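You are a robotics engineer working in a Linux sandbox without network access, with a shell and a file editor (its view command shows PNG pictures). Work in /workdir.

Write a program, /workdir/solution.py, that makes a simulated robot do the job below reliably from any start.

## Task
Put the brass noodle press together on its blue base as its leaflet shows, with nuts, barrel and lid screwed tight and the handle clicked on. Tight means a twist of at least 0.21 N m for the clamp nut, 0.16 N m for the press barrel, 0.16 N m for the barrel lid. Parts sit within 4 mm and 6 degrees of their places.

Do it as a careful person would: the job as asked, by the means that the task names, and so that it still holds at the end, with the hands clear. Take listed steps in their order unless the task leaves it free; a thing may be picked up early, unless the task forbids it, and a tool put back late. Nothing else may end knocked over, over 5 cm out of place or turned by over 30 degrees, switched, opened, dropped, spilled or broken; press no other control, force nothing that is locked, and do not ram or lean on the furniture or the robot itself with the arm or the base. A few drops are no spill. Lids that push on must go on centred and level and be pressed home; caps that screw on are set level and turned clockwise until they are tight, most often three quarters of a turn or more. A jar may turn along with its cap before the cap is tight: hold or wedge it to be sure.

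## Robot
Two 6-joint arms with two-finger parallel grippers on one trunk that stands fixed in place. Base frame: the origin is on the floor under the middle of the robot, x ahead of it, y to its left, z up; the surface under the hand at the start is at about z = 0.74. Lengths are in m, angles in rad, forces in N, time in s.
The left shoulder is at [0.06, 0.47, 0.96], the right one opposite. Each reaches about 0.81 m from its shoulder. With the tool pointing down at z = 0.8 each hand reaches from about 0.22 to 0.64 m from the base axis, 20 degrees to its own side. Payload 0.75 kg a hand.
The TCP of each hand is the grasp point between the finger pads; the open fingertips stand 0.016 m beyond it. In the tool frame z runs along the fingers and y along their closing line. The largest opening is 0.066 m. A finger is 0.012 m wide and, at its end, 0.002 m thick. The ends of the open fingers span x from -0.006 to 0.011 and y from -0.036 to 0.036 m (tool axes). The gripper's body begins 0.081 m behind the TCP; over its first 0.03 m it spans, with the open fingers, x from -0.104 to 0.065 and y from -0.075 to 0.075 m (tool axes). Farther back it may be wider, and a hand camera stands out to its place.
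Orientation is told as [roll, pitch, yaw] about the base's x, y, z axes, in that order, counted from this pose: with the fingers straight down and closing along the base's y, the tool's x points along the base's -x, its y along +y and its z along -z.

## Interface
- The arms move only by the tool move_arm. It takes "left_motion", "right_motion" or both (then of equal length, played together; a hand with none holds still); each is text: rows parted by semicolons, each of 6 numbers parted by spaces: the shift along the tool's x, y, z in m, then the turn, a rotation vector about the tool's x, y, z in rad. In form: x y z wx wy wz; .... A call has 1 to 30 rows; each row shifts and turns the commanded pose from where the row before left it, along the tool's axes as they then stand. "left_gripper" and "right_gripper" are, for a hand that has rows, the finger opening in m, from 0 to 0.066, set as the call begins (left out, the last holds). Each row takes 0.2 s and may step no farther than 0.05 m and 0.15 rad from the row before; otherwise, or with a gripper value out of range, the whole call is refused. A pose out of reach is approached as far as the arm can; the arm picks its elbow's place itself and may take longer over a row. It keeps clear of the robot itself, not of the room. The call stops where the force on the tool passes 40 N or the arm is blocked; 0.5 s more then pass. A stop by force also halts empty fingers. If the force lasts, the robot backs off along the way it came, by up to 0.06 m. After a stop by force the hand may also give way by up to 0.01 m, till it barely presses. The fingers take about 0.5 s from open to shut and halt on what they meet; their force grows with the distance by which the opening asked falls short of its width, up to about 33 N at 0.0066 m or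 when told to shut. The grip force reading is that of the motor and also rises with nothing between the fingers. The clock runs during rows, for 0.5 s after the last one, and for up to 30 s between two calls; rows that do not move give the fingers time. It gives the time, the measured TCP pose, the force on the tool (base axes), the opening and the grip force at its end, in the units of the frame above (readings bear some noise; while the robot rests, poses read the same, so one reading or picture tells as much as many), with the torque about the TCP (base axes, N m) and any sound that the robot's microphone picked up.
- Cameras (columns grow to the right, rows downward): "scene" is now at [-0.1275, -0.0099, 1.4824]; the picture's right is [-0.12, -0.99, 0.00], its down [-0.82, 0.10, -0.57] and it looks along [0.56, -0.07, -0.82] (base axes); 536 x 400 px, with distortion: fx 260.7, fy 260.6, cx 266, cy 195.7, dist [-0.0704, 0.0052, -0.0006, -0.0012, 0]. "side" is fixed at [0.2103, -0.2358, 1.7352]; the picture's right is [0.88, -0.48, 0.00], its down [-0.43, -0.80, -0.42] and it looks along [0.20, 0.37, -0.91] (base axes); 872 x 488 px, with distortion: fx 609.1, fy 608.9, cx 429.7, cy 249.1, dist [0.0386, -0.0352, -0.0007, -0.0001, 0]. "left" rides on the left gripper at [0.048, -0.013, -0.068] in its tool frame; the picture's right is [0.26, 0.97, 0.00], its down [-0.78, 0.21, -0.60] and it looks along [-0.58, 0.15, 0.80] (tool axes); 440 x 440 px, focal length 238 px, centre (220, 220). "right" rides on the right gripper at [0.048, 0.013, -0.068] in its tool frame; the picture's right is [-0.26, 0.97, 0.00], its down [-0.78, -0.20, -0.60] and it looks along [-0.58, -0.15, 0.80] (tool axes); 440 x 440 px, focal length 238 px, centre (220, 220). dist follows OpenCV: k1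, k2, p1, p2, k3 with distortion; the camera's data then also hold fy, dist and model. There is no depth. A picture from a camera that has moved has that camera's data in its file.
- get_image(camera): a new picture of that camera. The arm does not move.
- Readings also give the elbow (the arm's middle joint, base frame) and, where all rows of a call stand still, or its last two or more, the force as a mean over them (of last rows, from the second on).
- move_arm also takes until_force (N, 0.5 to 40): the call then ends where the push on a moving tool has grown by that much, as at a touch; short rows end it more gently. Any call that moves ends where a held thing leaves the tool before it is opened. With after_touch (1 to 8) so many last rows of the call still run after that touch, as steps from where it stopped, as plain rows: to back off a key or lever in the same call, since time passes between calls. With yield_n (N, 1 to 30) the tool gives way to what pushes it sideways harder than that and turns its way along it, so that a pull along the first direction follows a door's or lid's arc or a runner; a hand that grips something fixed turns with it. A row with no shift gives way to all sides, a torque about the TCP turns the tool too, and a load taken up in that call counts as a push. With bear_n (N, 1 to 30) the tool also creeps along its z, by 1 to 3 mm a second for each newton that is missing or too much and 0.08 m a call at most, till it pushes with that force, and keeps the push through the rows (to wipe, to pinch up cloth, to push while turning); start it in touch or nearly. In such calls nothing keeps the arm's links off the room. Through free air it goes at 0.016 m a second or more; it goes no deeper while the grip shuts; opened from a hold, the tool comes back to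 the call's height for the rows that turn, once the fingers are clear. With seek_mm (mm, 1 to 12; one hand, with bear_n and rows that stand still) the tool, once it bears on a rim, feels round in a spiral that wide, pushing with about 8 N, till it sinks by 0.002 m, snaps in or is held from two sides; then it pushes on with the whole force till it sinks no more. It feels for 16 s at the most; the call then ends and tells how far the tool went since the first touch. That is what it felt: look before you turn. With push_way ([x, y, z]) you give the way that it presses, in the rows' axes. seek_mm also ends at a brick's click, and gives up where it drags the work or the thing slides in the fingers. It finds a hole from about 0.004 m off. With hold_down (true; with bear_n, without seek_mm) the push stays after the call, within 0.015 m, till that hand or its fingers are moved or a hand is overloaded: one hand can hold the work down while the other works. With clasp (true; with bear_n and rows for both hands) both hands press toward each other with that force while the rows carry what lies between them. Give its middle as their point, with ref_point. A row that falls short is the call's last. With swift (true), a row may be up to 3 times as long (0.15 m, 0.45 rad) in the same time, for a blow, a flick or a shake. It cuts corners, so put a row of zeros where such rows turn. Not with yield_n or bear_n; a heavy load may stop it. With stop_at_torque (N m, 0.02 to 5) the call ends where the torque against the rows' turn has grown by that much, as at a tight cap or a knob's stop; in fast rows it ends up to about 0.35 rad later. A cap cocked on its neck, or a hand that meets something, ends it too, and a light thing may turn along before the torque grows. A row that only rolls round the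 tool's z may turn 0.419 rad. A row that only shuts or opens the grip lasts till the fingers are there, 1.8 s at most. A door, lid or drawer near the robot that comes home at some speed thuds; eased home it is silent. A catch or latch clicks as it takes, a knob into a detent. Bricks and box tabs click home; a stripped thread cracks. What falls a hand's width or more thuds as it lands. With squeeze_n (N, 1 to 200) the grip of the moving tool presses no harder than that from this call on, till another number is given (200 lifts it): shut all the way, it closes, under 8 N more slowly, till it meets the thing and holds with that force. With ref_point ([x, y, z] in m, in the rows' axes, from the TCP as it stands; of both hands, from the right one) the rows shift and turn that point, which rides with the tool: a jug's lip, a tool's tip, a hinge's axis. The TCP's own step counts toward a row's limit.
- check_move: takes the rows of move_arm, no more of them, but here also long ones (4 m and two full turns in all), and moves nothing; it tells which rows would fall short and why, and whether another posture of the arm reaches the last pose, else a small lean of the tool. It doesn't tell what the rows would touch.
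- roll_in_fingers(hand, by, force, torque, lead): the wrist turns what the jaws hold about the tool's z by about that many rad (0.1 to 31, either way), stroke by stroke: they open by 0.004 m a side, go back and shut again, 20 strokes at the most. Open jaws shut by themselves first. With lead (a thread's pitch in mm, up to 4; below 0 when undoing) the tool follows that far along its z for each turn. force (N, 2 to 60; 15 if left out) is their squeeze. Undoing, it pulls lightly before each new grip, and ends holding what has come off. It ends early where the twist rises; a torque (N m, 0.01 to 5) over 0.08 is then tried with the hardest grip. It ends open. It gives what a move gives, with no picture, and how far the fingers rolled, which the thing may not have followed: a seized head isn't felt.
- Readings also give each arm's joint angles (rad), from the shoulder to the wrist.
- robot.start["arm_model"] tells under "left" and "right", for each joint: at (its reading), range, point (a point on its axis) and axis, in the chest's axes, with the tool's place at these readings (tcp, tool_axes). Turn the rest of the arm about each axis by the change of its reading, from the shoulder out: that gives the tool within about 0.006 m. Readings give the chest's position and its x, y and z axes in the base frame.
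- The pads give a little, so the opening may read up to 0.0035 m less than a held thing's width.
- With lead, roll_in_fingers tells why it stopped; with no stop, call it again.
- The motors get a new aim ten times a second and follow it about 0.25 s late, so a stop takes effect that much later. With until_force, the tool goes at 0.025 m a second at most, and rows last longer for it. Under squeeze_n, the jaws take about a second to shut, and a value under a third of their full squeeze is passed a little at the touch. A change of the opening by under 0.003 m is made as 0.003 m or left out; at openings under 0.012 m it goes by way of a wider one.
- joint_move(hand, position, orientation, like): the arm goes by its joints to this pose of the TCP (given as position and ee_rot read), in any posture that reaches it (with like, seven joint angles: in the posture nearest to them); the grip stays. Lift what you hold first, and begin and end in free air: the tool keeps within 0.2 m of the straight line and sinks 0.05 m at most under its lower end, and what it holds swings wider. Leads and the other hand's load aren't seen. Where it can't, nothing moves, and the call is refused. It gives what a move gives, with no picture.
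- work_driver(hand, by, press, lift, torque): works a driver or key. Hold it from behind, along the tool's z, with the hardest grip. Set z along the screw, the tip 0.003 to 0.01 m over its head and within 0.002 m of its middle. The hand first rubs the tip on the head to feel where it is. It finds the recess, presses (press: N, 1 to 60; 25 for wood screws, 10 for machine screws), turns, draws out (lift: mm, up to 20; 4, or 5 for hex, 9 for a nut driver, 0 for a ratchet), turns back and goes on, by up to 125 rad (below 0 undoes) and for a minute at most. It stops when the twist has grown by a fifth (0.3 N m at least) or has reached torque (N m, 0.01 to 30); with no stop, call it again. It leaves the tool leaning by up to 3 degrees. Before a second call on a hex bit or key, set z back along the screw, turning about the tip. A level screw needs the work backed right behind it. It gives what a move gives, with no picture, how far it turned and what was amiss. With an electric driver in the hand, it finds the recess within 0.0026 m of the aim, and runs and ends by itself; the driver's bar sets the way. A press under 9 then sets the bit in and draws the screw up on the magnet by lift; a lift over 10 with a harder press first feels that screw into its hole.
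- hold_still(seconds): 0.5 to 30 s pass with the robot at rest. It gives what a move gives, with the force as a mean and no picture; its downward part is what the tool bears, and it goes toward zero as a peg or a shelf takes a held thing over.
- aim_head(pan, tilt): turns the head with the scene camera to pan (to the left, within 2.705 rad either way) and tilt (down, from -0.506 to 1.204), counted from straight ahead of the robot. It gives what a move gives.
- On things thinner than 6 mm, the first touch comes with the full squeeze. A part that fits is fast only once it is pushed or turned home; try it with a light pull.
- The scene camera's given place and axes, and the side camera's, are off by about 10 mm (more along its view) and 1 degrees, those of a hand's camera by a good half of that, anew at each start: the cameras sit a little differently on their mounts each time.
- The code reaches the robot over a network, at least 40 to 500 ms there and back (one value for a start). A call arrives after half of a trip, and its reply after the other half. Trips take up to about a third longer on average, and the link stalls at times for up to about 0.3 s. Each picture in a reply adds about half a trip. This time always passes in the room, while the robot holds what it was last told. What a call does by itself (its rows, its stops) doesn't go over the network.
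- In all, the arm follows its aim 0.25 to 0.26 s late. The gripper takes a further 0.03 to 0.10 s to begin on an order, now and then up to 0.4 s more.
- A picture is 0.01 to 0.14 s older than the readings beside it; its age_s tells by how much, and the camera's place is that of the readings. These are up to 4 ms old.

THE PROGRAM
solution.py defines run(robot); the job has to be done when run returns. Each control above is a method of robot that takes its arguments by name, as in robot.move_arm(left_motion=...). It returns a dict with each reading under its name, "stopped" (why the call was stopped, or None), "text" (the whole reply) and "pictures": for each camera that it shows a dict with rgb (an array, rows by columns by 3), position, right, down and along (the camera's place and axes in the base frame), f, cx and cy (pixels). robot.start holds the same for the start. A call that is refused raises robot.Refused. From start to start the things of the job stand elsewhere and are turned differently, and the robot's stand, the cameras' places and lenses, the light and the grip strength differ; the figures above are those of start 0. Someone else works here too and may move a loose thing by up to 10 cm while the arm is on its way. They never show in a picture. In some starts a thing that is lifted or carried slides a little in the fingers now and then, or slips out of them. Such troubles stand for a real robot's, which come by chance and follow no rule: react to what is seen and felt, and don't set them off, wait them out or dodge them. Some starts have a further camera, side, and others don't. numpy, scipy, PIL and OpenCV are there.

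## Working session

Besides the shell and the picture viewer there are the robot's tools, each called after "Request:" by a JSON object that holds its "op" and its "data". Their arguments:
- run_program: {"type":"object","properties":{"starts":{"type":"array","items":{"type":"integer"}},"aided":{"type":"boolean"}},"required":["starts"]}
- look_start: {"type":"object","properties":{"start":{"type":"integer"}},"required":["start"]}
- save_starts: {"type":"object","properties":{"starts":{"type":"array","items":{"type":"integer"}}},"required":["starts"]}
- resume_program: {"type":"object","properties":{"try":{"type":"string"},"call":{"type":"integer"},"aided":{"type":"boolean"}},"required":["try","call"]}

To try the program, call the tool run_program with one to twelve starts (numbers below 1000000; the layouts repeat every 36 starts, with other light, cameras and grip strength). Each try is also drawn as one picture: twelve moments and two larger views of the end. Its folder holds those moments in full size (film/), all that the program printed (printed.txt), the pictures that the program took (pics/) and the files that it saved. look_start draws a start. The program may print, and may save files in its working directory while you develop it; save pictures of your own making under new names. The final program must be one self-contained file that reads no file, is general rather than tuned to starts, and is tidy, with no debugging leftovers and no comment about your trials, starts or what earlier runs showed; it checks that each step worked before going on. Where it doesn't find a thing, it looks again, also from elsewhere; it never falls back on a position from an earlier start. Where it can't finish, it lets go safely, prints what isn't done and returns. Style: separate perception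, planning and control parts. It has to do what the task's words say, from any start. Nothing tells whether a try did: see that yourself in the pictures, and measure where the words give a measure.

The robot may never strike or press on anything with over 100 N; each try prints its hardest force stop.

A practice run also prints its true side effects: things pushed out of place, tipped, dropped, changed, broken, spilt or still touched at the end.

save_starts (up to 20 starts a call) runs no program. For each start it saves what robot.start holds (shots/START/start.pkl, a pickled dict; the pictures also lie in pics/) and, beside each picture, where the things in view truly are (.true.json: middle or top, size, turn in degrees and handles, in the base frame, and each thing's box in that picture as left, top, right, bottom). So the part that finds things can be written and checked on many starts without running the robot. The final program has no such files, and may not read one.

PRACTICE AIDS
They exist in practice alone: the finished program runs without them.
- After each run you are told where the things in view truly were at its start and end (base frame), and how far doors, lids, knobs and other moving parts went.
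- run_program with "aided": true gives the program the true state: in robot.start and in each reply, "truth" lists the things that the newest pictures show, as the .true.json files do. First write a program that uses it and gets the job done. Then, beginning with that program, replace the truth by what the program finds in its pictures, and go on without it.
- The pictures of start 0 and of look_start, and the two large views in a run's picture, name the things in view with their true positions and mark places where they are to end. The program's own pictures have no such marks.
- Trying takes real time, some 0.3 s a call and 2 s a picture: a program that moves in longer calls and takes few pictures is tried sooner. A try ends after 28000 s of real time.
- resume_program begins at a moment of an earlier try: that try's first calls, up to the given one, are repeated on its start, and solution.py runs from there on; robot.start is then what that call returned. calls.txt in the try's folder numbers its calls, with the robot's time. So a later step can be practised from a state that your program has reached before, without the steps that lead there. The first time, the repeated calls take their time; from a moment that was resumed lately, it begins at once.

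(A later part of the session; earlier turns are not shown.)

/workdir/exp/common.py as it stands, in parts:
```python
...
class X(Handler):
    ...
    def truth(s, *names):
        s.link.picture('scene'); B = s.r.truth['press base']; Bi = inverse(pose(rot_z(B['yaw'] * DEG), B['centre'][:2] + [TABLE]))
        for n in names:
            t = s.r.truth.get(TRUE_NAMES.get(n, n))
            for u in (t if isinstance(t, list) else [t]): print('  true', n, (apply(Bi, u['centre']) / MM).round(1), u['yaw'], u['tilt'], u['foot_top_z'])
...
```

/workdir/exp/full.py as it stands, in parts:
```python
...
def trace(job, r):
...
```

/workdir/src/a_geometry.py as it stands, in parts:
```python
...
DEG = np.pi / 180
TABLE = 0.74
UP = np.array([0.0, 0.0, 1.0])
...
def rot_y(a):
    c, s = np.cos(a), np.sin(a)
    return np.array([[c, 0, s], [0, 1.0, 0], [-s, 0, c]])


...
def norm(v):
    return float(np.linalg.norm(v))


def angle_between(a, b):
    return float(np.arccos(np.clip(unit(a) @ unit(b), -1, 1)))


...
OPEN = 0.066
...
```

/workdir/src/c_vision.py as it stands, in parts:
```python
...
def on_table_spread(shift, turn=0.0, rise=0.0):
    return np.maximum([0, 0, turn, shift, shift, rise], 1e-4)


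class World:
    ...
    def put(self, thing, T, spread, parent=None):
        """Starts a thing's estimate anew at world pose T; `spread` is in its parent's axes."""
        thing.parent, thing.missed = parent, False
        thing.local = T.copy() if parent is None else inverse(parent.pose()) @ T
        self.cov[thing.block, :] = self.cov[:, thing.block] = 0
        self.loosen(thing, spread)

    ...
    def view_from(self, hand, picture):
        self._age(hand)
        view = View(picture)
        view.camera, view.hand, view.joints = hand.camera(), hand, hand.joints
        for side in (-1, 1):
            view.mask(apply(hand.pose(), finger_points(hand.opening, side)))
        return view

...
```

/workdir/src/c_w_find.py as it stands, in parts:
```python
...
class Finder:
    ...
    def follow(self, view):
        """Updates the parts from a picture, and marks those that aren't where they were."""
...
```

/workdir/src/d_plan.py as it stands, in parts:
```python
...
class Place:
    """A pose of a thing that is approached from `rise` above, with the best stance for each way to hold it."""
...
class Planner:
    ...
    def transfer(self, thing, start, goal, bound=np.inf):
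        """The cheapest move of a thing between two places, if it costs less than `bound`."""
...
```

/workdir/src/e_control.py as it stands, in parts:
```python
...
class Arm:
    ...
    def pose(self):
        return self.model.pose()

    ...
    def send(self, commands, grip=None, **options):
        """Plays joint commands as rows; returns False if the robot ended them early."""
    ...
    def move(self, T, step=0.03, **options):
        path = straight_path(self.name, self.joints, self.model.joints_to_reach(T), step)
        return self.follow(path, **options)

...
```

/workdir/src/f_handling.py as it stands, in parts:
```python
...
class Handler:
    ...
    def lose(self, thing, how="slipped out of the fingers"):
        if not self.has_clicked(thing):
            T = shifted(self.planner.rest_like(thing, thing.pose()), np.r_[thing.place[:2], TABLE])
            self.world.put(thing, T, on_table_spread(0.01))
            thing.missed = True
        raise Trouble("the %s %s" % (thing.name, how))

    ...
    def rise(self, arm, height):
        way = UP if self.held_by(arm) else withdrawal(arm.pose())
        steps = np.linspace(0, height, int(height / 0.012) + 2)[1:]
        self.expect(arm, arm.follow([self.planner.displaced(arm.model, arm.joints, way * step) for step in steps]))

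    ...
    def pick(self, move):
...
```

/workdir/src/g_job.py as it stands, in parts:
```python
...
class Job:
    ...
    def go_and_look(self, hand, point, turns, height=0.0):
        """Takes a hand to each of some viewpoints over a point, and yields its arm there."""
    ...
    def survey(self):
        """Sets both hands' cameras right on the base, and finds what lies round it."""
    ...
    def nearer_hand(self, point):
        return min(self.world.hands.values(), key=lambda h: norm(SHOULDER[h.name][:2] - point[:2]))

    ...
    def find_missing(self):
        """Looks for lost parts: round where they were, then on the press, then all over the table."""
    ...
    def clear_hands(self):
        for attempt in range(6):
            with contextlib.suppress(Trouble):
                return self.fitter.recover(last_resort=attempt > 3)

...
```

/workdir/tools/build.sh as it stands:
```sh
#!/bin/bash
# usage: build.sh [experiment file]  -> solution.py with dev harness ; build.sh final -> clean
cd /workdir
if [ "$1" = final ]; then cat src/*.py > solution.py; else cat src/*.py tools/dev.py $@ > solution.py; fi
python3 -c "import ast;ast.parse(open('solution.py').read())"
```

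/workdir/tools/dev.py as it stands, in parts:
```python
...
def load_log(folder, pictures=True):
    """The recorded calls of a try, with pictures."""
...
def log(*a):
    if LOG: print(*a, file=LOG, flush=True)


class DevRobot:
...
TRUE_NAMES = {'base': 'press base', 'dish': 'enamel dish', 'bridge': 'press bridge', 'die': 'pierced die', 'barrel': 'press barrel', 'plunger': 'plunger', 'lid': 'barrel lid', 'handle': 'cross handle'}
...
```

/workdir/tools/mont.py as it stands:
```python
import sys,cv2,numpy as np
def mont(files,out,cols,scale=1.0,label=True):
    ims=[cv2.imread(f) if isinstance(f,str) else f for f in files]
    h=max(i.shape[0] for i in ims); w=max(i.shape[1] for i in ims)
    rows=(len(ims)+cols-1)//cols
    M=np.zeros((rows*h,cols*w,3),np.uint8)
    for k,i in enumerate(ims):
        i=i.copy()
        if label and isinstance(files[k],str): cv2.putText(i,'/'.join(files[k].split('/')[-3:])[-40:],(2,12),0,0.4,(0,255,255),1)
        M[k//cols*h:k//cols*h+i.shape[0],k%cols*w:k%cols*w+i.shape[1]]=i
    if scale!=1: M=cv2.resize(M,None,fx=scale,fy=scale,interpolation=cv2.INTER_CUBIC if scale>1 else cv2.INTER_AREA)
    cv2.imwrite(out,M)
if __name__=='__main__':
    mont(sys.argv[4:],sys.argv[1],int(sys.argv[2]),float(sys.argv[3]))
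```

```bash
cd /workdir && grep -h "^TIGHT\|^   CW\|^   again\|CRASH" runs/025*/dev.txt | cut -c1-520
```

```text
TIGHT nut 1 w27.2: 5/0/-0.57 11/6/-0.50 17/12/-0.36 24/18/-0.24 30/24/-0.19 36/31/-0.17 42/37/-0.13 48/42/-0.15 54/49/-0.13 60/55/-0.14 66/61/-0.14 72/67/-0.09
   CW 68/63/0.10 64/60/0.18 60/56/0.12 56/51/0.13 52/48/0.11 48/43/0.12 44/40/0.11 40/36/0.11 36/32/0.13 32/28/0.10 28/24/0.16 24/20/0.26 21/16/0.33 17/13/0.39 13/10/0.47 9/7/0.60 5/4/0.69 1/2/0.71
   again 0.0
TIGHT nut 2 w27.1: 5/5/-0.52 11/11/-0.32 17/17/-0.24 24/23/-0.15 30/30/-0.14 36/36/-0.16 42/42/-0.11 48/49/-0.12 54/54/-0.14 60/61/-0.10 65/66/-0.14 72/73/-0.14
   CW 68/69/0.13 64/65/0.11 60/61/0.15 56/57/0.15 52/53/0.14 48/49/0.15 44/45/0.16 40/41/0.14 36/37/0.11 32/33/0.12 28/29/0.10 24/25/0.11 20/21/0.17 16/17/0.20 12/14/0.32 8/10/0.42 5/6/0.51 1/3/0.61 -3/0/0.72
   again -1.0
TIGHT barrel w43.9: 5/6/-0.45 12/12/-0.36 18/18/-0.29 24/24/-0.20 30/31/-0.14 36/36/-0.16 42/42/-0.14 48/48/-0.21 54/55/-0.17 60/60/-0.15 66/67/-0.16 72/73/-0.19
   CW 68/69/0.11 64/65/0.14 61/61/0.13 57/57/0.10 52/53/0.14 48/49/0.11 44/45/0.12 40/42/0.10 36/37/0.14 32/33/0.14 29/30/0.11 24/25/0.15 21/22/0.17 17/18/0.28 12/14/0.34 9/13/0.28 4/13/0.12 1/10/0.38 -3/6/0.38 -7/2/0.42 -11/0/0.78
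   again 0.0
TIGHT lid w55.4: 5/5/-0.43 12/11/-0.36 18/17/-0.31 24/23/-0.20 30/30/-0.13 36/36/-0.16 42/41/-0.16 48/48/-0.14 54/54/-0.18 60/59/-0.17 66/65/-0.14 72/71/-0.16
   CW 68/68/0.14 64/64/0.13 60/60/0.14 56/56/0.11 52/52/0.16 48/47/0.14 44/43/0.14 40/40/0.14 36/36/0.16 32/32/0.12 28/28/0.18 24/24/0.23 20/20/0.26 16/16/0.30 13/12/0.37 9/8/0.36 5/4/0.42 1/0/0.45 -3/0/0.51 -8/0/0.36 -12/0/0.17 -14/0/0.81
   again 0.0
```

```bash
cd /workdir && cat > exp/drop.py <<'EOF'
def run(robot):
    global LOG
    LOG = open('dev.txt', 'w'); r = DevRobot(robot); job = Job(r); trace(job, r); job.survey(); job.find_missing()
    F, P, W = job.fitter, job.planner, job.world
    for name, h in (('nut 1', .07), ('nut 2', .09), ('die', .09), ('lid', .12), ('handle', .08), ('plunger', .08), ('bridge', .08), ('dish', .04)):
        part = W[name]
        try:
            here = Place(P, part, part.pose()); move = P.transfer(part, here, here)
            if not move.hand: log('DROP', name, 'no grasp'); continue
            arm = F.pick(move); F.rise(arm, h); at = part.place; tilt = angle_between(arm.pose()[:3, 2], -UP) / DEG
            T = arm.pose(); lean = T @ pose(rot_y(np.random.default_rng(r.n).choice([-1, 1]) * 20 * DEG)); arm.move(lean)
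            arm.send([arm.command] * 2, grip=arm.opening + 0.004); arm.send([arm.command] * 2, grip=OPEN)
            try: F.lose(part)
            except Trouble: pass
            F.rise(arm, 0.03); part.local = None; truth = {}
            for a in job.go_and_look(job.nearer_hand(at), at, (0, 1.1, -1.1)):
                rep = r.get_image(camera=a.name); v = W.view_from(a.model, rep['pictures'][a.name]); job.finder.follow(v)
                for t in rep.get('truth', []): truth[(t['name'], tuple(np.round(t['centre'], 2)))] = t
            c = [t for t in truth.values() if t['name'] == TRUE_NAMES.get(name, 'clamp nut')]
            t = min(c, key=lambda t: norm(np.array(t['centre'][:2]) - at[:2])) if c else None
            log('DROP', name, r.n, 'from', at.round(3), 'tool tilt %.0f' % tilt, t and {k: t[k] for k in ('centre', 'size', 'yaw', 'tilt')})
            if t: W.put(part, pose(p=np.r_[t['centre'][:2], TABLE]), on_table_spread(.01)); part.missed = True
        except Trouble as e:
            log('DROP', name, 'trouble', e); job.clear_hands()
EOF
tools/build.sh exp/full.py exp/drop.py
```

```text
(no output)
```

Request:
{"op": "run_program", "data": {"starts": [4,16,20], "aided": true}}

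```text
start 4: the program ran to its end; ended at 445 s after 199 calls; force stops 0; side effects: none; picture: runs/026_start4/film.png
truly, at the start (base frame, m): press base middle [0.419, 0.006, 0.794], turned -83.0 degrees; enamel dish middle [0.531, 0.249, 0.755], turned -25.0 degrees; press bridge middle [0.351, 0.239, 0.748], turned 71.0 degrees; pierced die middle [0.42, -0.179, 0.748], turned -7.0 degrees; plunger middle [0.341, -0.296, 0.803], turned -87.0 degrees; clamp nut middle [0.594, 0.092, 0.747], turned -148.0 degrees; clamp nut middle [0.333, -0.154, 0.747], turned -167.0 degrees; press barrel middle [0.612, -0.237, 0.767], turned -151.0 degrees; barrel lid middle [0.574, -0.12, 0.749], turned 62.0 degrees; cross handle middle [0.32, -0.221, 0.754], turned -176.0 degrees; pot stand middle [0.485, -0.43, 0.811], turned -90.0 degrees; flame spreader middle [0.325, -0.365, 0.754], turned -90.0 degrees; filler cap middle [0.325, -0.45, 0.748], turned 90.0 degrees
truly, at the end (base frame, m):

start 16: the program ran to its end; ended at 425 s after 210 calls; force stops 0; side effects: tambi handle is still touched; picture: runs/026_start16/film.png
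truly, at the start (base frame, m): press base middle [0.429, -0.028, 0.794], turned -89.0 degrees; enamel dish middle [0.44, 0.196, 0.755], turned 177.0 degrees; press bridge middle [0.256, 0.218, 0.748], turned 80.0 degrees; pierced die middle [0.389, -0.309, 0.748], turned 113.0 degrees; plunger middle [0.454, -0.233, 0.803], turned 97.0 degrees; clamp nut middle [0.316, 0.009, 0.747], turned -30.0 degrees; clamp nut middle [0.226, -0.252, 0.747], turned -72.0 degrees; press barrel middle [0.306, -0.076, 0.767], turned 88.0 degrees; barrel lid middle [0.561, -0.235, 0.749], turned 109.0 degrees; cross handle middle [0.295, -0.227, 0.754], turned -107.0 degrees; pot stand middle [0.435, -0.48, 0.811], turned -90.0 degrees; flame spreader middle [0.275, -0.415, 0.754], turned -90.0 degrees; filler cap middle [0.275, -0.5, 0.748], turned 90.0 degrees; press leaflet middle [0.631, 0.044, 0.873], turned -93.0 degrees; wick knob middle [0.275, -0.575, 0.749], turned 90.0 degrees
truly, at the end (base frame, m):

start 20: the program ran to its end; ended at 388 s after 192 calls; force stops 0; side effects: tambi nut0 on the floor; picture: runs/026_start20/film.png
truly, at the start (base frame, m): press base middle [0.43, 0.032, 0.794], turned 74.0 degrees; enamel dish middle [0.496, 0.259, 0.755], turned 73.0 degrees; press bridge middle [0.292, 0.197, 0.748], turned -91.0 degrees; pierced die middle [0.307, -0.221, 0.748], turned -99.0 degrees; plunger middle [0.525, -0.224, 0.803], turned 23.0 degrees; clamp nut middle [0.217, 0.312, 0.747], turned 95.0 degrees; clamp nut middle [0.249, 0.039, 0.747], turned -169.0 degrees; press barrel middle [0.423, -0.161, 0.787], turned -83.0 degrees; barrel lid middle [0.428, -0.253, 0.749], turned -116.0 degrees; cross handle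 middle [0.26, -0.056, 0.754], turned 132.0 degrees; pot stand middle [0.435, -0.43, 0.811], turned -90.0 degrees; flame spreader middle [0.275, -0.365, 0.754], turned -90.0 degrees; press leaflet middle [0.71, 0.093, 0.873], turned -97.0 degrees; filler cap middle [0.275, -0.45, 0.748], turned 90.0 degrees
truly, at the end (base frame, m):
```

```bash
cd /workdir && grep "DROP\|CRASH" runs/026*/dev.txt | sed 's/runs.026_//; s/.dev.txt:DROP//' | cut -c1-200
```

```text
start16 nut 1 66 from [ 0.231 -0.249  0.839] tool tilt 15 None
start16 nut 2 91 from [0.323 0.009 0.854] tool tilt 1 None
start16 die 112 from [ 0.393 -0.305  0.856] tool tilt 1 None
start16 lid 131 from [ 0.566 -0.229  0.883] tool tilt 1 None
start16 handle 151 from [ 0.305 -0.224  0.849] tool tilt 1 None
start16 plunger 170 from [ 0.458 -0.23   0.84 ] tool tilt 1 None
start16 bridge 191 from [0.261 0.227 0.844] tool tilt 1 None
start16 dish 210 from [0.445 0.204 0.804] tool tilt 1 None
start20 nut 1 67 from [0.252 0.037 0.836] tool tilt 0 None
start20 nut 2 86 from [0.218 0.316 0.858] tool tilt 15 None
start20 die 108 from [ 0.309 -0.223  0.857] tool tilt 1 None
start20 lid 127 from [ 0.429 -0.256  0.883] tool tilt 2 None
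start20 handle trouble the handle is not where it was
start20 plunger 152 from [ 0.525 -0.226  0.839] tool tilt 1 None
start20 bridge 173 from [0.292 0.202 0.844] tool tilt 1 None
start20 dish 192 from [0.494 0.263 0.803] tool tilt 0 None
start4 nut 1 64 from [ 0.331 -0.157  0.836] tool tilt 1 {'centre': [0.357, -0.115, 0.748], 'size': [0.03, 0.03, 0.015], 'yaw': 121.0, 'tilt': 180}
start4 nut 2 84 from [0.589 0.092 0.852] tool tilt 22 None
start4 die 107 from [ 0.416 -0.184  0.851] tool tilt 1 None
start4 lid 127 from [ 0.571 -0.125  0.877] tool tilt 14 None
start4 handle 145 from [ 0.319 -0.226  0.849] tool tilt 1 None
start4 plunger 162 from [ 0.339 -0.301  0.845] tool tilt 1 None
start4 bridge 180 from [0.343 0.239 0.843] tool tilt 1 None
start4 dish 199 from [0.526 0.25  0.803] tool tilt 0 None
```

```bash
cd /workdir; python3 - <<'EOF'
import glob,sys
exec(''.join(open(f).read() for f in sorted(glob.glob('/workdir/src/*.py')))+open('/workdir/tools/dev.py').read())
for s in (4,16):
    start,calls=load_log('runs/026_start%d'%s,False)
    print(s,[(i+1,len(r.get('truth',[]))) for i,(n,k,r) in enumerate(calls) if n=='get_image'][14:])
EOF
python3 tools/mont.py v/m.png 4 0.75 runs/026_start16/ov{0066,0091,0112,0131,0151,0170,0191,0210}.jpg runs/026_start4/ov{0064,0084,0107,0127}.jpg
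```

```text
4 [(35, 13), (37, 13), (39, 15), (41, 15), (43, 14), (45, 14), (47, 15), (49, 14), (53, 14), (60, 14), (62, 14), (64, 14), (68, 15), (73, 15), (80, 0), (82, 0), (84, 0), (89, 0), (96, 0), (103, 0), (105, 0), (107, 0), (109, 0), (116, 0), (123, 0), (125, 0), (127, 0), (130, 0), (134, 0), (141, 0), (143, 0), (145, 0), (147, 0), (151, 0), (158, 0), (160, 0), (162, 0), (165, 0), (169, 0), (176, 0), (178, 0), (180, 0), (182, 0), (188, 0), (195, 0), (197, 0), (199, 0)]
16 [(36, 13), (38, 13), (40, 15), (42, 15), (44, 15), (46, 15), (48, 15), (50, 14), (55, 14), (62, 0), (64, 0), (66, 0), (69, 0), (77, 0), (87, 0), (89, 0), (91, 0), (95, 0), (101, 0), (108, 0), (110, 0), (112, 0), (115, 0), (120, 0), (127, 0), (129, 0), (131, 0), (134, 0), (140, 0), (147, 0), (149, 0), (151, 0), (153, 0), (159, 0), (166, 0), (168, 0), (170, 0), (174, 0), (180, 0), (187, 0), (189, 0), (191, 0), (193, 0), (199, 0), (206, 0), (208, 0), (210, 0)]
```

View /workdir/v/m.png

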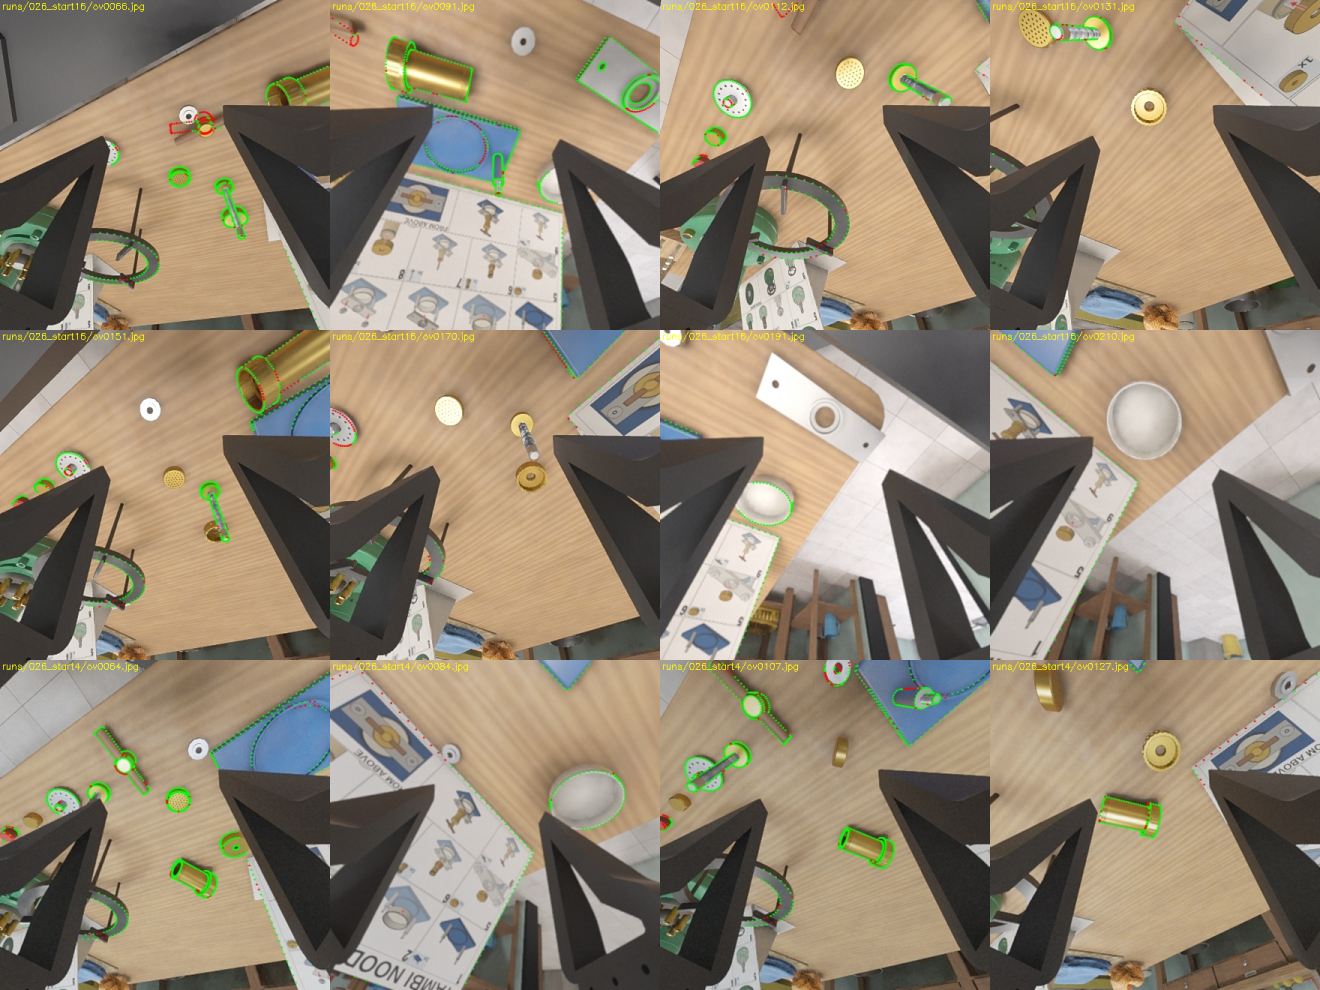

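```bash
cd /workdir && wc -l src/*.py && cat tools/build.sh && ls runs | tail -5
```

```text
   198 src/a_geometry.py
   235 src/b_shapes.py
   397 src/c_vision.py
   294 src/c_w_find.py
   415 src/d_plan.py
   162 src/e_control.py
   383 src/f_handling.py
   193 src/g_job.py
  2277 total
#!/bin/bash
# usage: build.sh [experiment file]  -> solution.py with dev harness ; build.sh final -> clean
cd /workdir
if [ "$1" = final ]; then cat src/*.py > solution.py; else cat src/*.py tools/dev.py $@ > solution.py; fi
python3 -c "import ast;ast.parse(open('solution.py').read())"
024_start91
025_start89
026_start16
026_start20
026_start4
```

```bash
cd /workdir && cat src/a_geometry.py src/b_shapes.py
```

```text
import contextlib
import copy
import functools
import itertools

import cv2
import numpy as np

MM = 1e-3
DEG = np.pi / 180
TABLE = 0.74
UP = np.array([0.0, 0.0, 1.0])
HANDS = ("left", "right")


class Trouble(Exception):
    """A step did not work as planned."""


# ======================================================================================
# Geometry and kinematics
# ======================================================================================

def rot(vector):
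    return cv2.Rodrigues(np.asarray(vector, float))[0]


def rotvec(R):
    return cv2.Rodrigues(np.ascontiguousarray(R))[0].ravel()


def rot_x(a):
    c, s = np.cos(a), np.sin(a)
    return np.array([[1.0, 0, 0], [0, c, -s], [0, s, c]])


def rot_y(a):
    c, s = np.cos(a), np.sin(a)
    return np.array([[c, 0, s], [0, 1.0, 0], [-s, 0, c]])


def rot_z(a):
    c, s = np.cos(a), np.sin(a)
    return np.array([[c, -s, 0], [s, c, 0], [0, 0, 1.0]])


def pose(R=None, p=(0, 0, 0)):
    T = np.eye(4)
    if R is not None:
        T[:3, :3] = R
    T[:3, 3] = p
    return T


def inverse(T):
    return pose(T[:3, :3].T, -T[:3, :3].T @ T[:3, 3])


def apply(T, points):
    return np.asarray(points) @ T[:3, :3].T + T[:3, 3]


def shifted(T, by):
    return pose(T[:3, :3], T[:3, 3] + by)


def raised(T, by):
    return shifted(T, UP * by)


def withdrawal(tool):
    """The way up from a tool pose that is square to the fingers' closing line."""
    return unit(UP - tool[2, 1] * tool[:3, 1])


def withdrawn(tool, by):
    return shifted(tool, withdrawal(tool) * by)


def spun(T, angle):
    """A pose turned about its own z."""
    return T @ pose(rot_z(angle))


def levelled(T):
    return pose(turn_onto(T[:3, 2], UP) @ T[:3, :3], T[:3, 3])


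def is_upright(T):
    return T[2, 2] > 0.7


def nudged(T, twist):
    """T turned about its own origin and shifted, both in its parent's axes."""
    return pose(rot(twist[:3]) @ T[:3, :3], T[:3, 3] + twist[3:])


def twist_between(A, B):
    return np.r_[rotvec(B[:3, :3] @ A[:3, :3].T), B[:3, 3] - A[:3, 3]]


def unit(v):
    return v / (np.linalg.norm(v, axis=-1, keepdims=True) + 1e-12)


def norm(v):
    return float(np.linalg.norm(v))


def angle_between(a, b):
    return float(np.arccos(np.clip(unit(a) @ unit(b), -1, 1)))


def turn_onto(a, b):
    """The least rotation that takes direction a onto direction b."""
    return rot(unit(np.cross(a, b)) * angle_between(a, b))


def wrap(angle, period=2 * np.pi):
    return (angle + period / 2) % period - period / 2


def heading(v):
    return float(np.arctan2(v[1], v[0]))


def orthonormal(M):
    u, _, vt = np.linalg.svd(M)
    return u @ vt


TOOL_DOWN = np.diag([-1.0, 1.0, -1.0])
SHOULDER = {"left": np.array([0.06, 0.47, 0.96]), "right": np.array([0.06, -0.47, 0.96])}
MIRROR = {"left": -1.0, "right": 1.0}
UPPER_ARM, UPPER_ARM_BEND, FOREARM, HAND_LENGTH = np.hypot(0.3, 0.06), np.arctan2(0.06, 0.3), 0.3, 0.2
JOINT_LOW = np.array([-3.0, -1.7, 0.38, -2.6, 0.25, -2.98])
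JOINT_HIGH = np.array([3.0, 1.19, 2.9, 2.6, 2.15, 2.98])
OPEN = 0.066
TIP = 0.016


def read_pose(reply, hand):
    roll, pitch, yaw = reply[hand + "_ee_rot"]
    return pose(rot_z(yaw) @ rot_y(pitch) @ rot_x(roll) @ TOOL_DOWN, reply[hand + "_position"])


def arm_links(hand, q):
    """Elbow, wrist and tool pose for six joint angles."""
    m = MIRROR[hand]
    R = rot_z(m * q[0])
    elbow = SHOULDER[hand] + (R @ rot_y(q[1] + UPPER_ARM_BEND))[:, 2] * UPPER_ARM
    R = R @ rot_y(q[1] + q[2])
    wrist = elbow + R[:, 2] * FOREARM
    R = R @ rot_z(m * q[3]) @ rot_y(q[4]) @ rot_z(m * q[5])
    return elbow, wrist, pose(R, wrist + R[:, 2] * HAND_LENGTH)


def forward(hand, q):
    return arm_links(hand, q)[2]


def joints_for(hand, T):
    """Joint angles for a tool pose; beyond reach they are those of the stretched arm."""
    m = MIRROR[hand]
    w = T[:3, 3] - HAND_LENGTH * T[:3, 2] - SHOULDER[hand]
    d = norm(w)
    lean = np.arctan2(np.hypot(w[0], w[1]), w[2])
    upper = lean - np.arccos(np.clip((UPPER_ARM ** 2 + d * d - FOREARM ** 2) / (2 * UPPER_ARM * d), -1, 1))
    fore = lean + np.arccos(np.clip((FOREARM ** 2 + d * d - UPPER_ARM ** 2) / (2 * FOREARM * d), -1, 1))
    M = (rot_z(heading(w)) @ rot_y(fore)).T @ T[:3, :3]
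    return np.array([m * heading(w), upper - UPPER_ARM_BEND, fore - upper + UPPER_ARM_BEND,
                     m * np.arctan2(M[1, 2], M[0, 2]), np.arccos(np.clip(M[2, 2], -1, 1)),
                     m * np.arctan2(M[2, 1], -M[2, 0])])


def within_limits(q, margin=0.0):
    return bool(np.all(q > JOINT_LOW + margin) and np.all(q < JOINT_HIGH - margin))


def gravity_levers(q):
    """Levers of the arm's weight about the shoulder and the elbow."""
    hand = np.sin(q[1] + q[2] + q[4] * np.cos(q[3])) * HAND_LENGTH
    elbow = np.sin(q[1] + q[2]) * FOREARM + 0.5 * hand
    return np.sin(q[1] + UPPER_ARM_BEND) * UPPER_ARM + 0.6 * elbow, elbow


def straight_path(hand, start, goal, step=0.03, turn=0.1):
    """Joint angles along a straight tool path, with the last joint turning evenly."""
    A, B = forward(hand, start), forward(hand, goal)
    swing = angle_between(A[:3, 2], B[:3, 2]) + np.abs(goal - start) @ [0.7, 0, 0, 0.4, 0, 1]
    count = int(np.ceil(max(norm(B[:3, 3] - A[:3, 3]) / step, swing / turn, 1)))
    path = []
    for t in np.arange(1, count) / count:
        axis = A[:3, 2] * (1 - t) + B[:3, 2] * t
        q = joints_for(hand, pose(turn_onto(A[:3, 2], axis) @ A[:3, :3], A[:3, 3] * (1 - t) + B[:3, 3] * t))
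        q[5] = start[5] * (1 - t) + goal[5] * t
        path.append(q)
    return path + [goal]


# ======================================================================================
# Perception: shapes of the things (sizes in mm, origin under the middle, z up)
# ======================================================================================

def slab_interval(origin, ray, low, high):
    ray = np.where(np.abs(ray) < 1e-9, 1e-9, ray)
    a, b = (low - origin) / ray, (high - origin) / ray
    return np.minimum(a, b), np.maximum(a, b)


def cylinder_interval(origin, ray, radius):
    a = (ray[:, :2] ** 2).sum(1) + 1e-12
    b = (origin[:, :2] * ray[:, :2]).sum(1)
    disc = b * b - a * ((origin[:, :2] ** 2).sum(1) - radius ** 2)
    root = np.sqrt(np.maximum(disc, 0))
    return np.where(disc > 0, (-b - root) / a, 9.0), np.where(disc > 0, (-b + root) / a, -9.0)


class Solid:
    """A tube, or a box if `size` holds two half widths; it runs from z0 to z1 in `frame`."""

    def __init__(self, z0, z1, size, bore=0.0, x=0.0, frame=None, outline=1.0):
        self.z0, self.z1, self.bore = z0 * MM, z1 * MM, bore * MM
        self.size = np.asarray(size) * MM
        self.round = self.size.ndim == 0
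        self.frame = pose(p=(x * MM, 0, 0)) if frame is None else frame
        self.back = inverse(self.frame)
        self.outline = outline if self.round else 0.0

    def moved(self, T):
        moved = copy.copy(self)
        moved.frame, moved.back = T @ self.frame, inverse(T @ self.frame)
        return moved

    def hides(self, points, eye, skin=0.25 * MM):
        origin = apply(self.back, points)
        ray = apply(self.back, eye) - origin
        spans = [slab_interval(origin[:, 2], ray[:, 2], self.z0 + skin, self.z1 - skin)]
        if self.round:
            spans.append(cylinder_interval(origin, ray, self.size - skin))
        else:
            spans += [slab_interval(origin[:, i], ray[:, i], skin - self.size[i], self.size[i] - skin)
                      for i in (0, 1)]
        enter = np.maximum(np.max([s[0] for s in spans], 0), 0)
        leave = np.minimum(np.min([s[1] for s in spans], 0), 1)
        hit = enter < leave
        if self.bore:
            bore_in, bore_out = cylinder_interval(origin, ray, self.bore + skin)
            hit &= (bore_in > enter) | (bore_out < leave)
        return hit

    def distance(self, points):
        p = apply(self.back, points)
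        along = np.maximum(self.z0 - p[:, 2], p[:, 2] - self.z1)
        if self.round:
            radial = np.hypot(p[:, 0], p[:, 1])
            gaps = [along, np.maximum(radial - self.size, (self.bore or -1) - radial)]
        else:
            gaps = [along, np.abs(p[:, 0]) - self.size[0], np.abs(p[:, 1]) - self.size[1]]
        return np.linalg.norm(np.maximum(gaps, 0), axis=0) + np.minimum(np.max(gaps, 0), 0)

    def silhouette(self, eye):
        e = apply(self.back, eye)
        spread = np.arccos(min(1.0, self.size / max(np.hypot(e[0], e[1]), 1e-6)))
        sides = []
        for a in (heading(e) - spread, heading(e) + spread):
            x, y = self.size / MM * np.cos(a), self.size / MM * np.sin(a)
            sides.append(line((x, y, self.z0 / MM), (x, y, self.z1 / MM), self.outline))
        return moved_edges(self.frame, np.vstack(sides))


def line(a, b, weight=1.0, spacing=4.0):
    """Edge samples: rows of point, tangent as long as the sample, weight."""
    a, b = np.array(a, float), np.array(b, float)
    n = int(np.clip(norm(b - a) / spacing, 4, 28))
    t = (np.arange(n)[:, None] + 0.5) / n
    return np.c_[(a + (b - a) * t) * MM, np.tile((b - a) / n * MM, (n, 1)), np.full(n, weight)]


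def circle(z, radius, weight=1.0, x=0.0):
    n = int(np.clip(2.5 * radius, 16, 56))
    a = (np.arange(n) + 0.5) * 2 * np.pi / n
    points = np.c_[x + radius * np.cos(a), radius * np.sin(a), np.full(n, z)]
    return np.c_[points * MM, np.c_[-np.sin(a), np.cos(a), 0 * a] * 2 * np.pi * radius / n * MM, np.full(n, weight)]


def rectangle(z, half_x, half_y, weight=1.0):
    corners = [(half_x, half_y, z), (-half_x, half_y, z), (-half_x, -half_y, z), (half_x, -half_y, z)]
    return np.vstack([line(corners[i - 1], corners[i], weight) for i in range(4)])


def moved_edges(T, edges):
    return np.c_[apply(T, edges[:, :3]), edges[:, 3:6] @ T[:3, :3].T, edges[:, 6]]


class Shape:
    """Solids, edges and a patch of known tint. `period` is the turn after which it looks the same (0: any)."""

    def __init__(self, solids, edges, tint, patches, radius, height, period=0.0, bulk=None):
        self.solids, self.bulk, self.fixed_edges = solids, bulk or solids, np.vstack(edges)
        self.tint, self.patch = tint, np.vstack(patches)[:, :3]
        self.radius, self.height, self.period = radius * MM, height * MM, period

    def joined(self, others):
        """This shape with others on it, each given with its pose."""
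        whole = copy.copy(self)
        whole.solids = self.solids + [s.moved(T) for shape, T in others for s in shape.solids]
        whole.fixed_edges = np.vstack([self.fixed_edges] + [moved_edges(T, shape.fixed_edges) for shape, T in others])
        return whole

    def filling(self):
        """Points within the solids."""
        steps = np.arange(-0.1, 0.14, 0.012)
        grid = np.stack(np.meshgrid(steps, steps, steps), -1).reshape(-1, 3) + (0.004, 0.004, 0.0055)
        return grid[self.distance(grid) < -0.5 * MM]

    def middle(self, T):
        return apply(T, (0, 0, self.height / 2))

    def outline(self, T):
        return apply(T, self.fixed_edges[:, :3])

    def edges(self, eye):
        return np.vstack([self.fixed_edges] + [s.silhouette(eye) for s in self.solids if s.outline])

    def hides(self, points, eye):
        return np.any([s.hides(points, eye) for s in self.solids], 0)

    def distance(self, points):
        return np.min([s.distance(points) for s in self.bulk], 0)


POST_X = 78.0
HANDLE_BAR = pose(rot_y(np.pi / 2), (0, 0, 20 * MM))
LEAFLET_FACE = pose(rot_x(61 * DEG), (0, -21 * MM, 133.5 * MM))
SHAPES = {
    "base": Shape(
        [Solid(5.5, 15, (99.5, 61.5)), Solid(15, 19.5, 56.7, 53, outline=0)]
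        + [Solid(15, 84.7, 8.2, x=x) for x in (-POST_X, POST_X)]
        + [Solid(84.7, 108, 3.9, x=x, outline=0.6) for x in (-POST_X, POST_X)],
        [rectangle(15, 99.5, 61.5), rectangle(6, 99.7, 61.7, 0.5), circle(18, 52.9, 0.6), circle(15, 56.7, 0.4)]
        + [circle(z, r, w, x) for x in (-POST_X, POST_X)
           for z, r, w in ((84.7, 8.3, 1), (15, 8.2, 0.4), (109.2, 3.0, 0.7))],
        "cool", [rectangle(15, 91, 53)], 118, 109, np.pi),
    "dish": Shape(
        [Solid(0, 30, 51.5, 49.5, outline=0.4), Solid(0, 2.5, 51.5, outline=0)],
        [circle(29.5, 52.0), circle(1, 51.2, 0.4)],
        "grey", [circle(3, 25), circle(16, 49)], 52, 30),
    "bridge": Shape(
        [Solid(0, 9, (95, 29), 15), Solid(9, 16.7, 25.3, 21.2, outline=0)],
        [rectangle(9, 95, 29), rectangle(0, 95, 29, 0.4), circle(9, 4.45, 1, -POST_X), circle(9, 4.45, 1, POST_X),
         circle(9, 14.9), circle(15.3, 21.2, 0.6), circle(16.7, 25.3, 0.6), circle(9, 25.3, 0.4)],
        "grey", [rectangle(9, 66, 22)], 99, 17, np.pi),
    "nut": Shape(
        [Solid(0, 15, 14.7, outline=0.5)],
        [circle(15, 14.75), circle(15, 3.8), circle(0, 14.75, 0.4)],
        "grey", [circle(15, 9.5)], 15, 15),
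    "die": Shape(
        [Solid(0, 14.8, 20.4, outline=0.6)],
        [circle(16, 18.9, 0.7), circle(14.8, 20.4), circle(1, 20.3, 0.5)],
        "brass", [circle(16, 8), circle(16, 15)], 20.5, 16),
    "barrel": Shape(
        [Solid(0, 18.6, 29.7, 26, outline=0.7), Solid(10, 18.6, 29.7, 18.2, outline=0), Solid(18.6, 94.5, 22.2, 18.2)],
        [circle(0, 29.7, 0.6), circle(18.6, 29.8), circle(18.6, 22.2, 0.6), circle(94.5, 22.2), circle(94, 18.2)],
        "brass", [circle(18.7, 26), circle(40, 22.3), circle(70, 22.3)], 30, 95),
    "plunger": Shape(
        [Solid(0, 13.5, 17.2, outline=0.6), Solid(13.5, 125.5, 5.4)],
        [circle(13.5, 17.0), circle(1, 17.2, 0.5), circle(126, 4.5, 0.7)],
        "brass", [circle(13.5, 11.5), circle(7, 17.3)], 17.5, 126),
    "lid": Shape(
        [Solid(0, 19, 27.8, 6, outline=0.5)],
        [circle(19, 27.9), circle(19, 6.0), circle(0, 27.9, 0.5)],
        "brass", [circle(19, 13), circle(19, 23)], 28, 19),
    "handle": Shape(
        [Solid(0, 25.2, 14, outline=0.6), Solid(-55, 55, 7.5, frame=HANDLE_BAR)],
        [circle(28, 11.0), circle(25.2, 14.0, 0.7), circle(0, 13.9, 0.4)]
        + [moved_edges(HANDLE_BAR, circle(z, 7.0, 0.6)) for z in (-55, 55)],
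        "brass", [circle(28, 6)], 55, 28, np.pi),
    "leaflet": Shape(
        [Solid(-70, 0, (210, 150), frame=LEAFLET_FACE)],
        [moved_edges(LEAFLET_FACE, rectangle(0, 210, 150))],
        "grey", [moved_edges(LEAFLET_FACE, line((-190, -138, 0), (190, -138, 0)))], 270, 265, 2 * np.pi),
    "stand": Shape(
        [Solid(122, 130.5, 97, 76, outline=0)], [circle(130.5, 97), circle(130.5, 76)],
        "grey", [circle(130.5, 87)], 97, 143, bulk=[Solid(0, 143, 97)]),
    "spreader": Shape(
        [Solid(0, 12, 28, outline=0), Solid(12, 29, 6)], [circle(12, 28), circle(29, 6, 0.6)],
        "grey", [circle(12, 14)], 29, 29),
    "cap": Shape([Solid(0, 16, 14.5, outline=0.5)], [circle(16.5, 13.3), circle(0, 14.7, 0.4)], "brass", [circle(16, 7)], 15, 16),
    "knob": Shape([Solid(0, 18, 13.3, outline=0.5)], [circle(18.5, 13), circle(0, 13.3, 0.4)], "red", [circle(18, 7)], 14, 18),
}


PINCH = np.array([0.0035, 0.0, 0.0125])


def finger_edges(opening):
    """The outline of both fingers as the hand's camera sees it, in tool axes."""
    y, edges = opening / 2 / MM, []
    for s in (-1, 1):
        edges += [line((-17.3, s * (y + 4.5), -30), (-0.9, s * y, 15), spacing=3),
                  line((0.1, s * y, 16), (7.7, s * y, 16), spacing=3),
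                  line((8.9, s * (y + 3.4), 15), (15.9, s * (y + 17.6), -19), spacing=3)]
    return np.vstack(edges)


def finger_points(opening, side):
    """Points on one finger, in tool axes."""
    z = np.array([16, 11, 5, -2, -10, -19, -29, -40, -51, -62, -73])
    low, high, inner, outer = (np.interp(-z, (-16, 19, 57), v)
                               for v in ((-1, -14, -28), (9, 16, 23), (0, 3.5, 7), (3, 17.5, 29)))
    return np.vstack([np.c_[x, side * (y + opening / 2 / MM), z]
                      for x in (low, (low + high) / 2, high) for y in (inner, outer)]) * MM


def box_points(*spans, spacing=17):
    axes = [np.linspace(low, high, int((high - low) / spacing) + 2) for low, high in spans]
    points = np.stack(np.meshgrid(*axes), -1).reshape(-1, 3)
    return points[np.any((points == points.min(0)) | (points == points.max(0)), 1)] * MM


GRIPPER_BODY = np.vstack([box_points((-30, 18), (-76, 76), (-103, -78)),
                          box_points((-40, 24), (-24, 24), (-210, -100), spacing=25),
                          box_points((32, 65), (-22, 22), (-93, -75)),
                          box_points((-115, -60), (-22, 22), (-142, -98), spacing=23)])


def gripper_points(opening):
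    """Points on the gripper in tool axes, and the room that each needs."""
    fingers = np.vstack([finger_points(opening, side) for side in (-1, 1)])
    room = np.r_[np.interp(fingers[:, 2], (-0.06, TIP), (4 * MM, 0.5 * MM)), np.full(len(GRIPPER_BODY), 7 * MM)]
    return np.vstack([fingers, GRIPPER_BODY]), room
```

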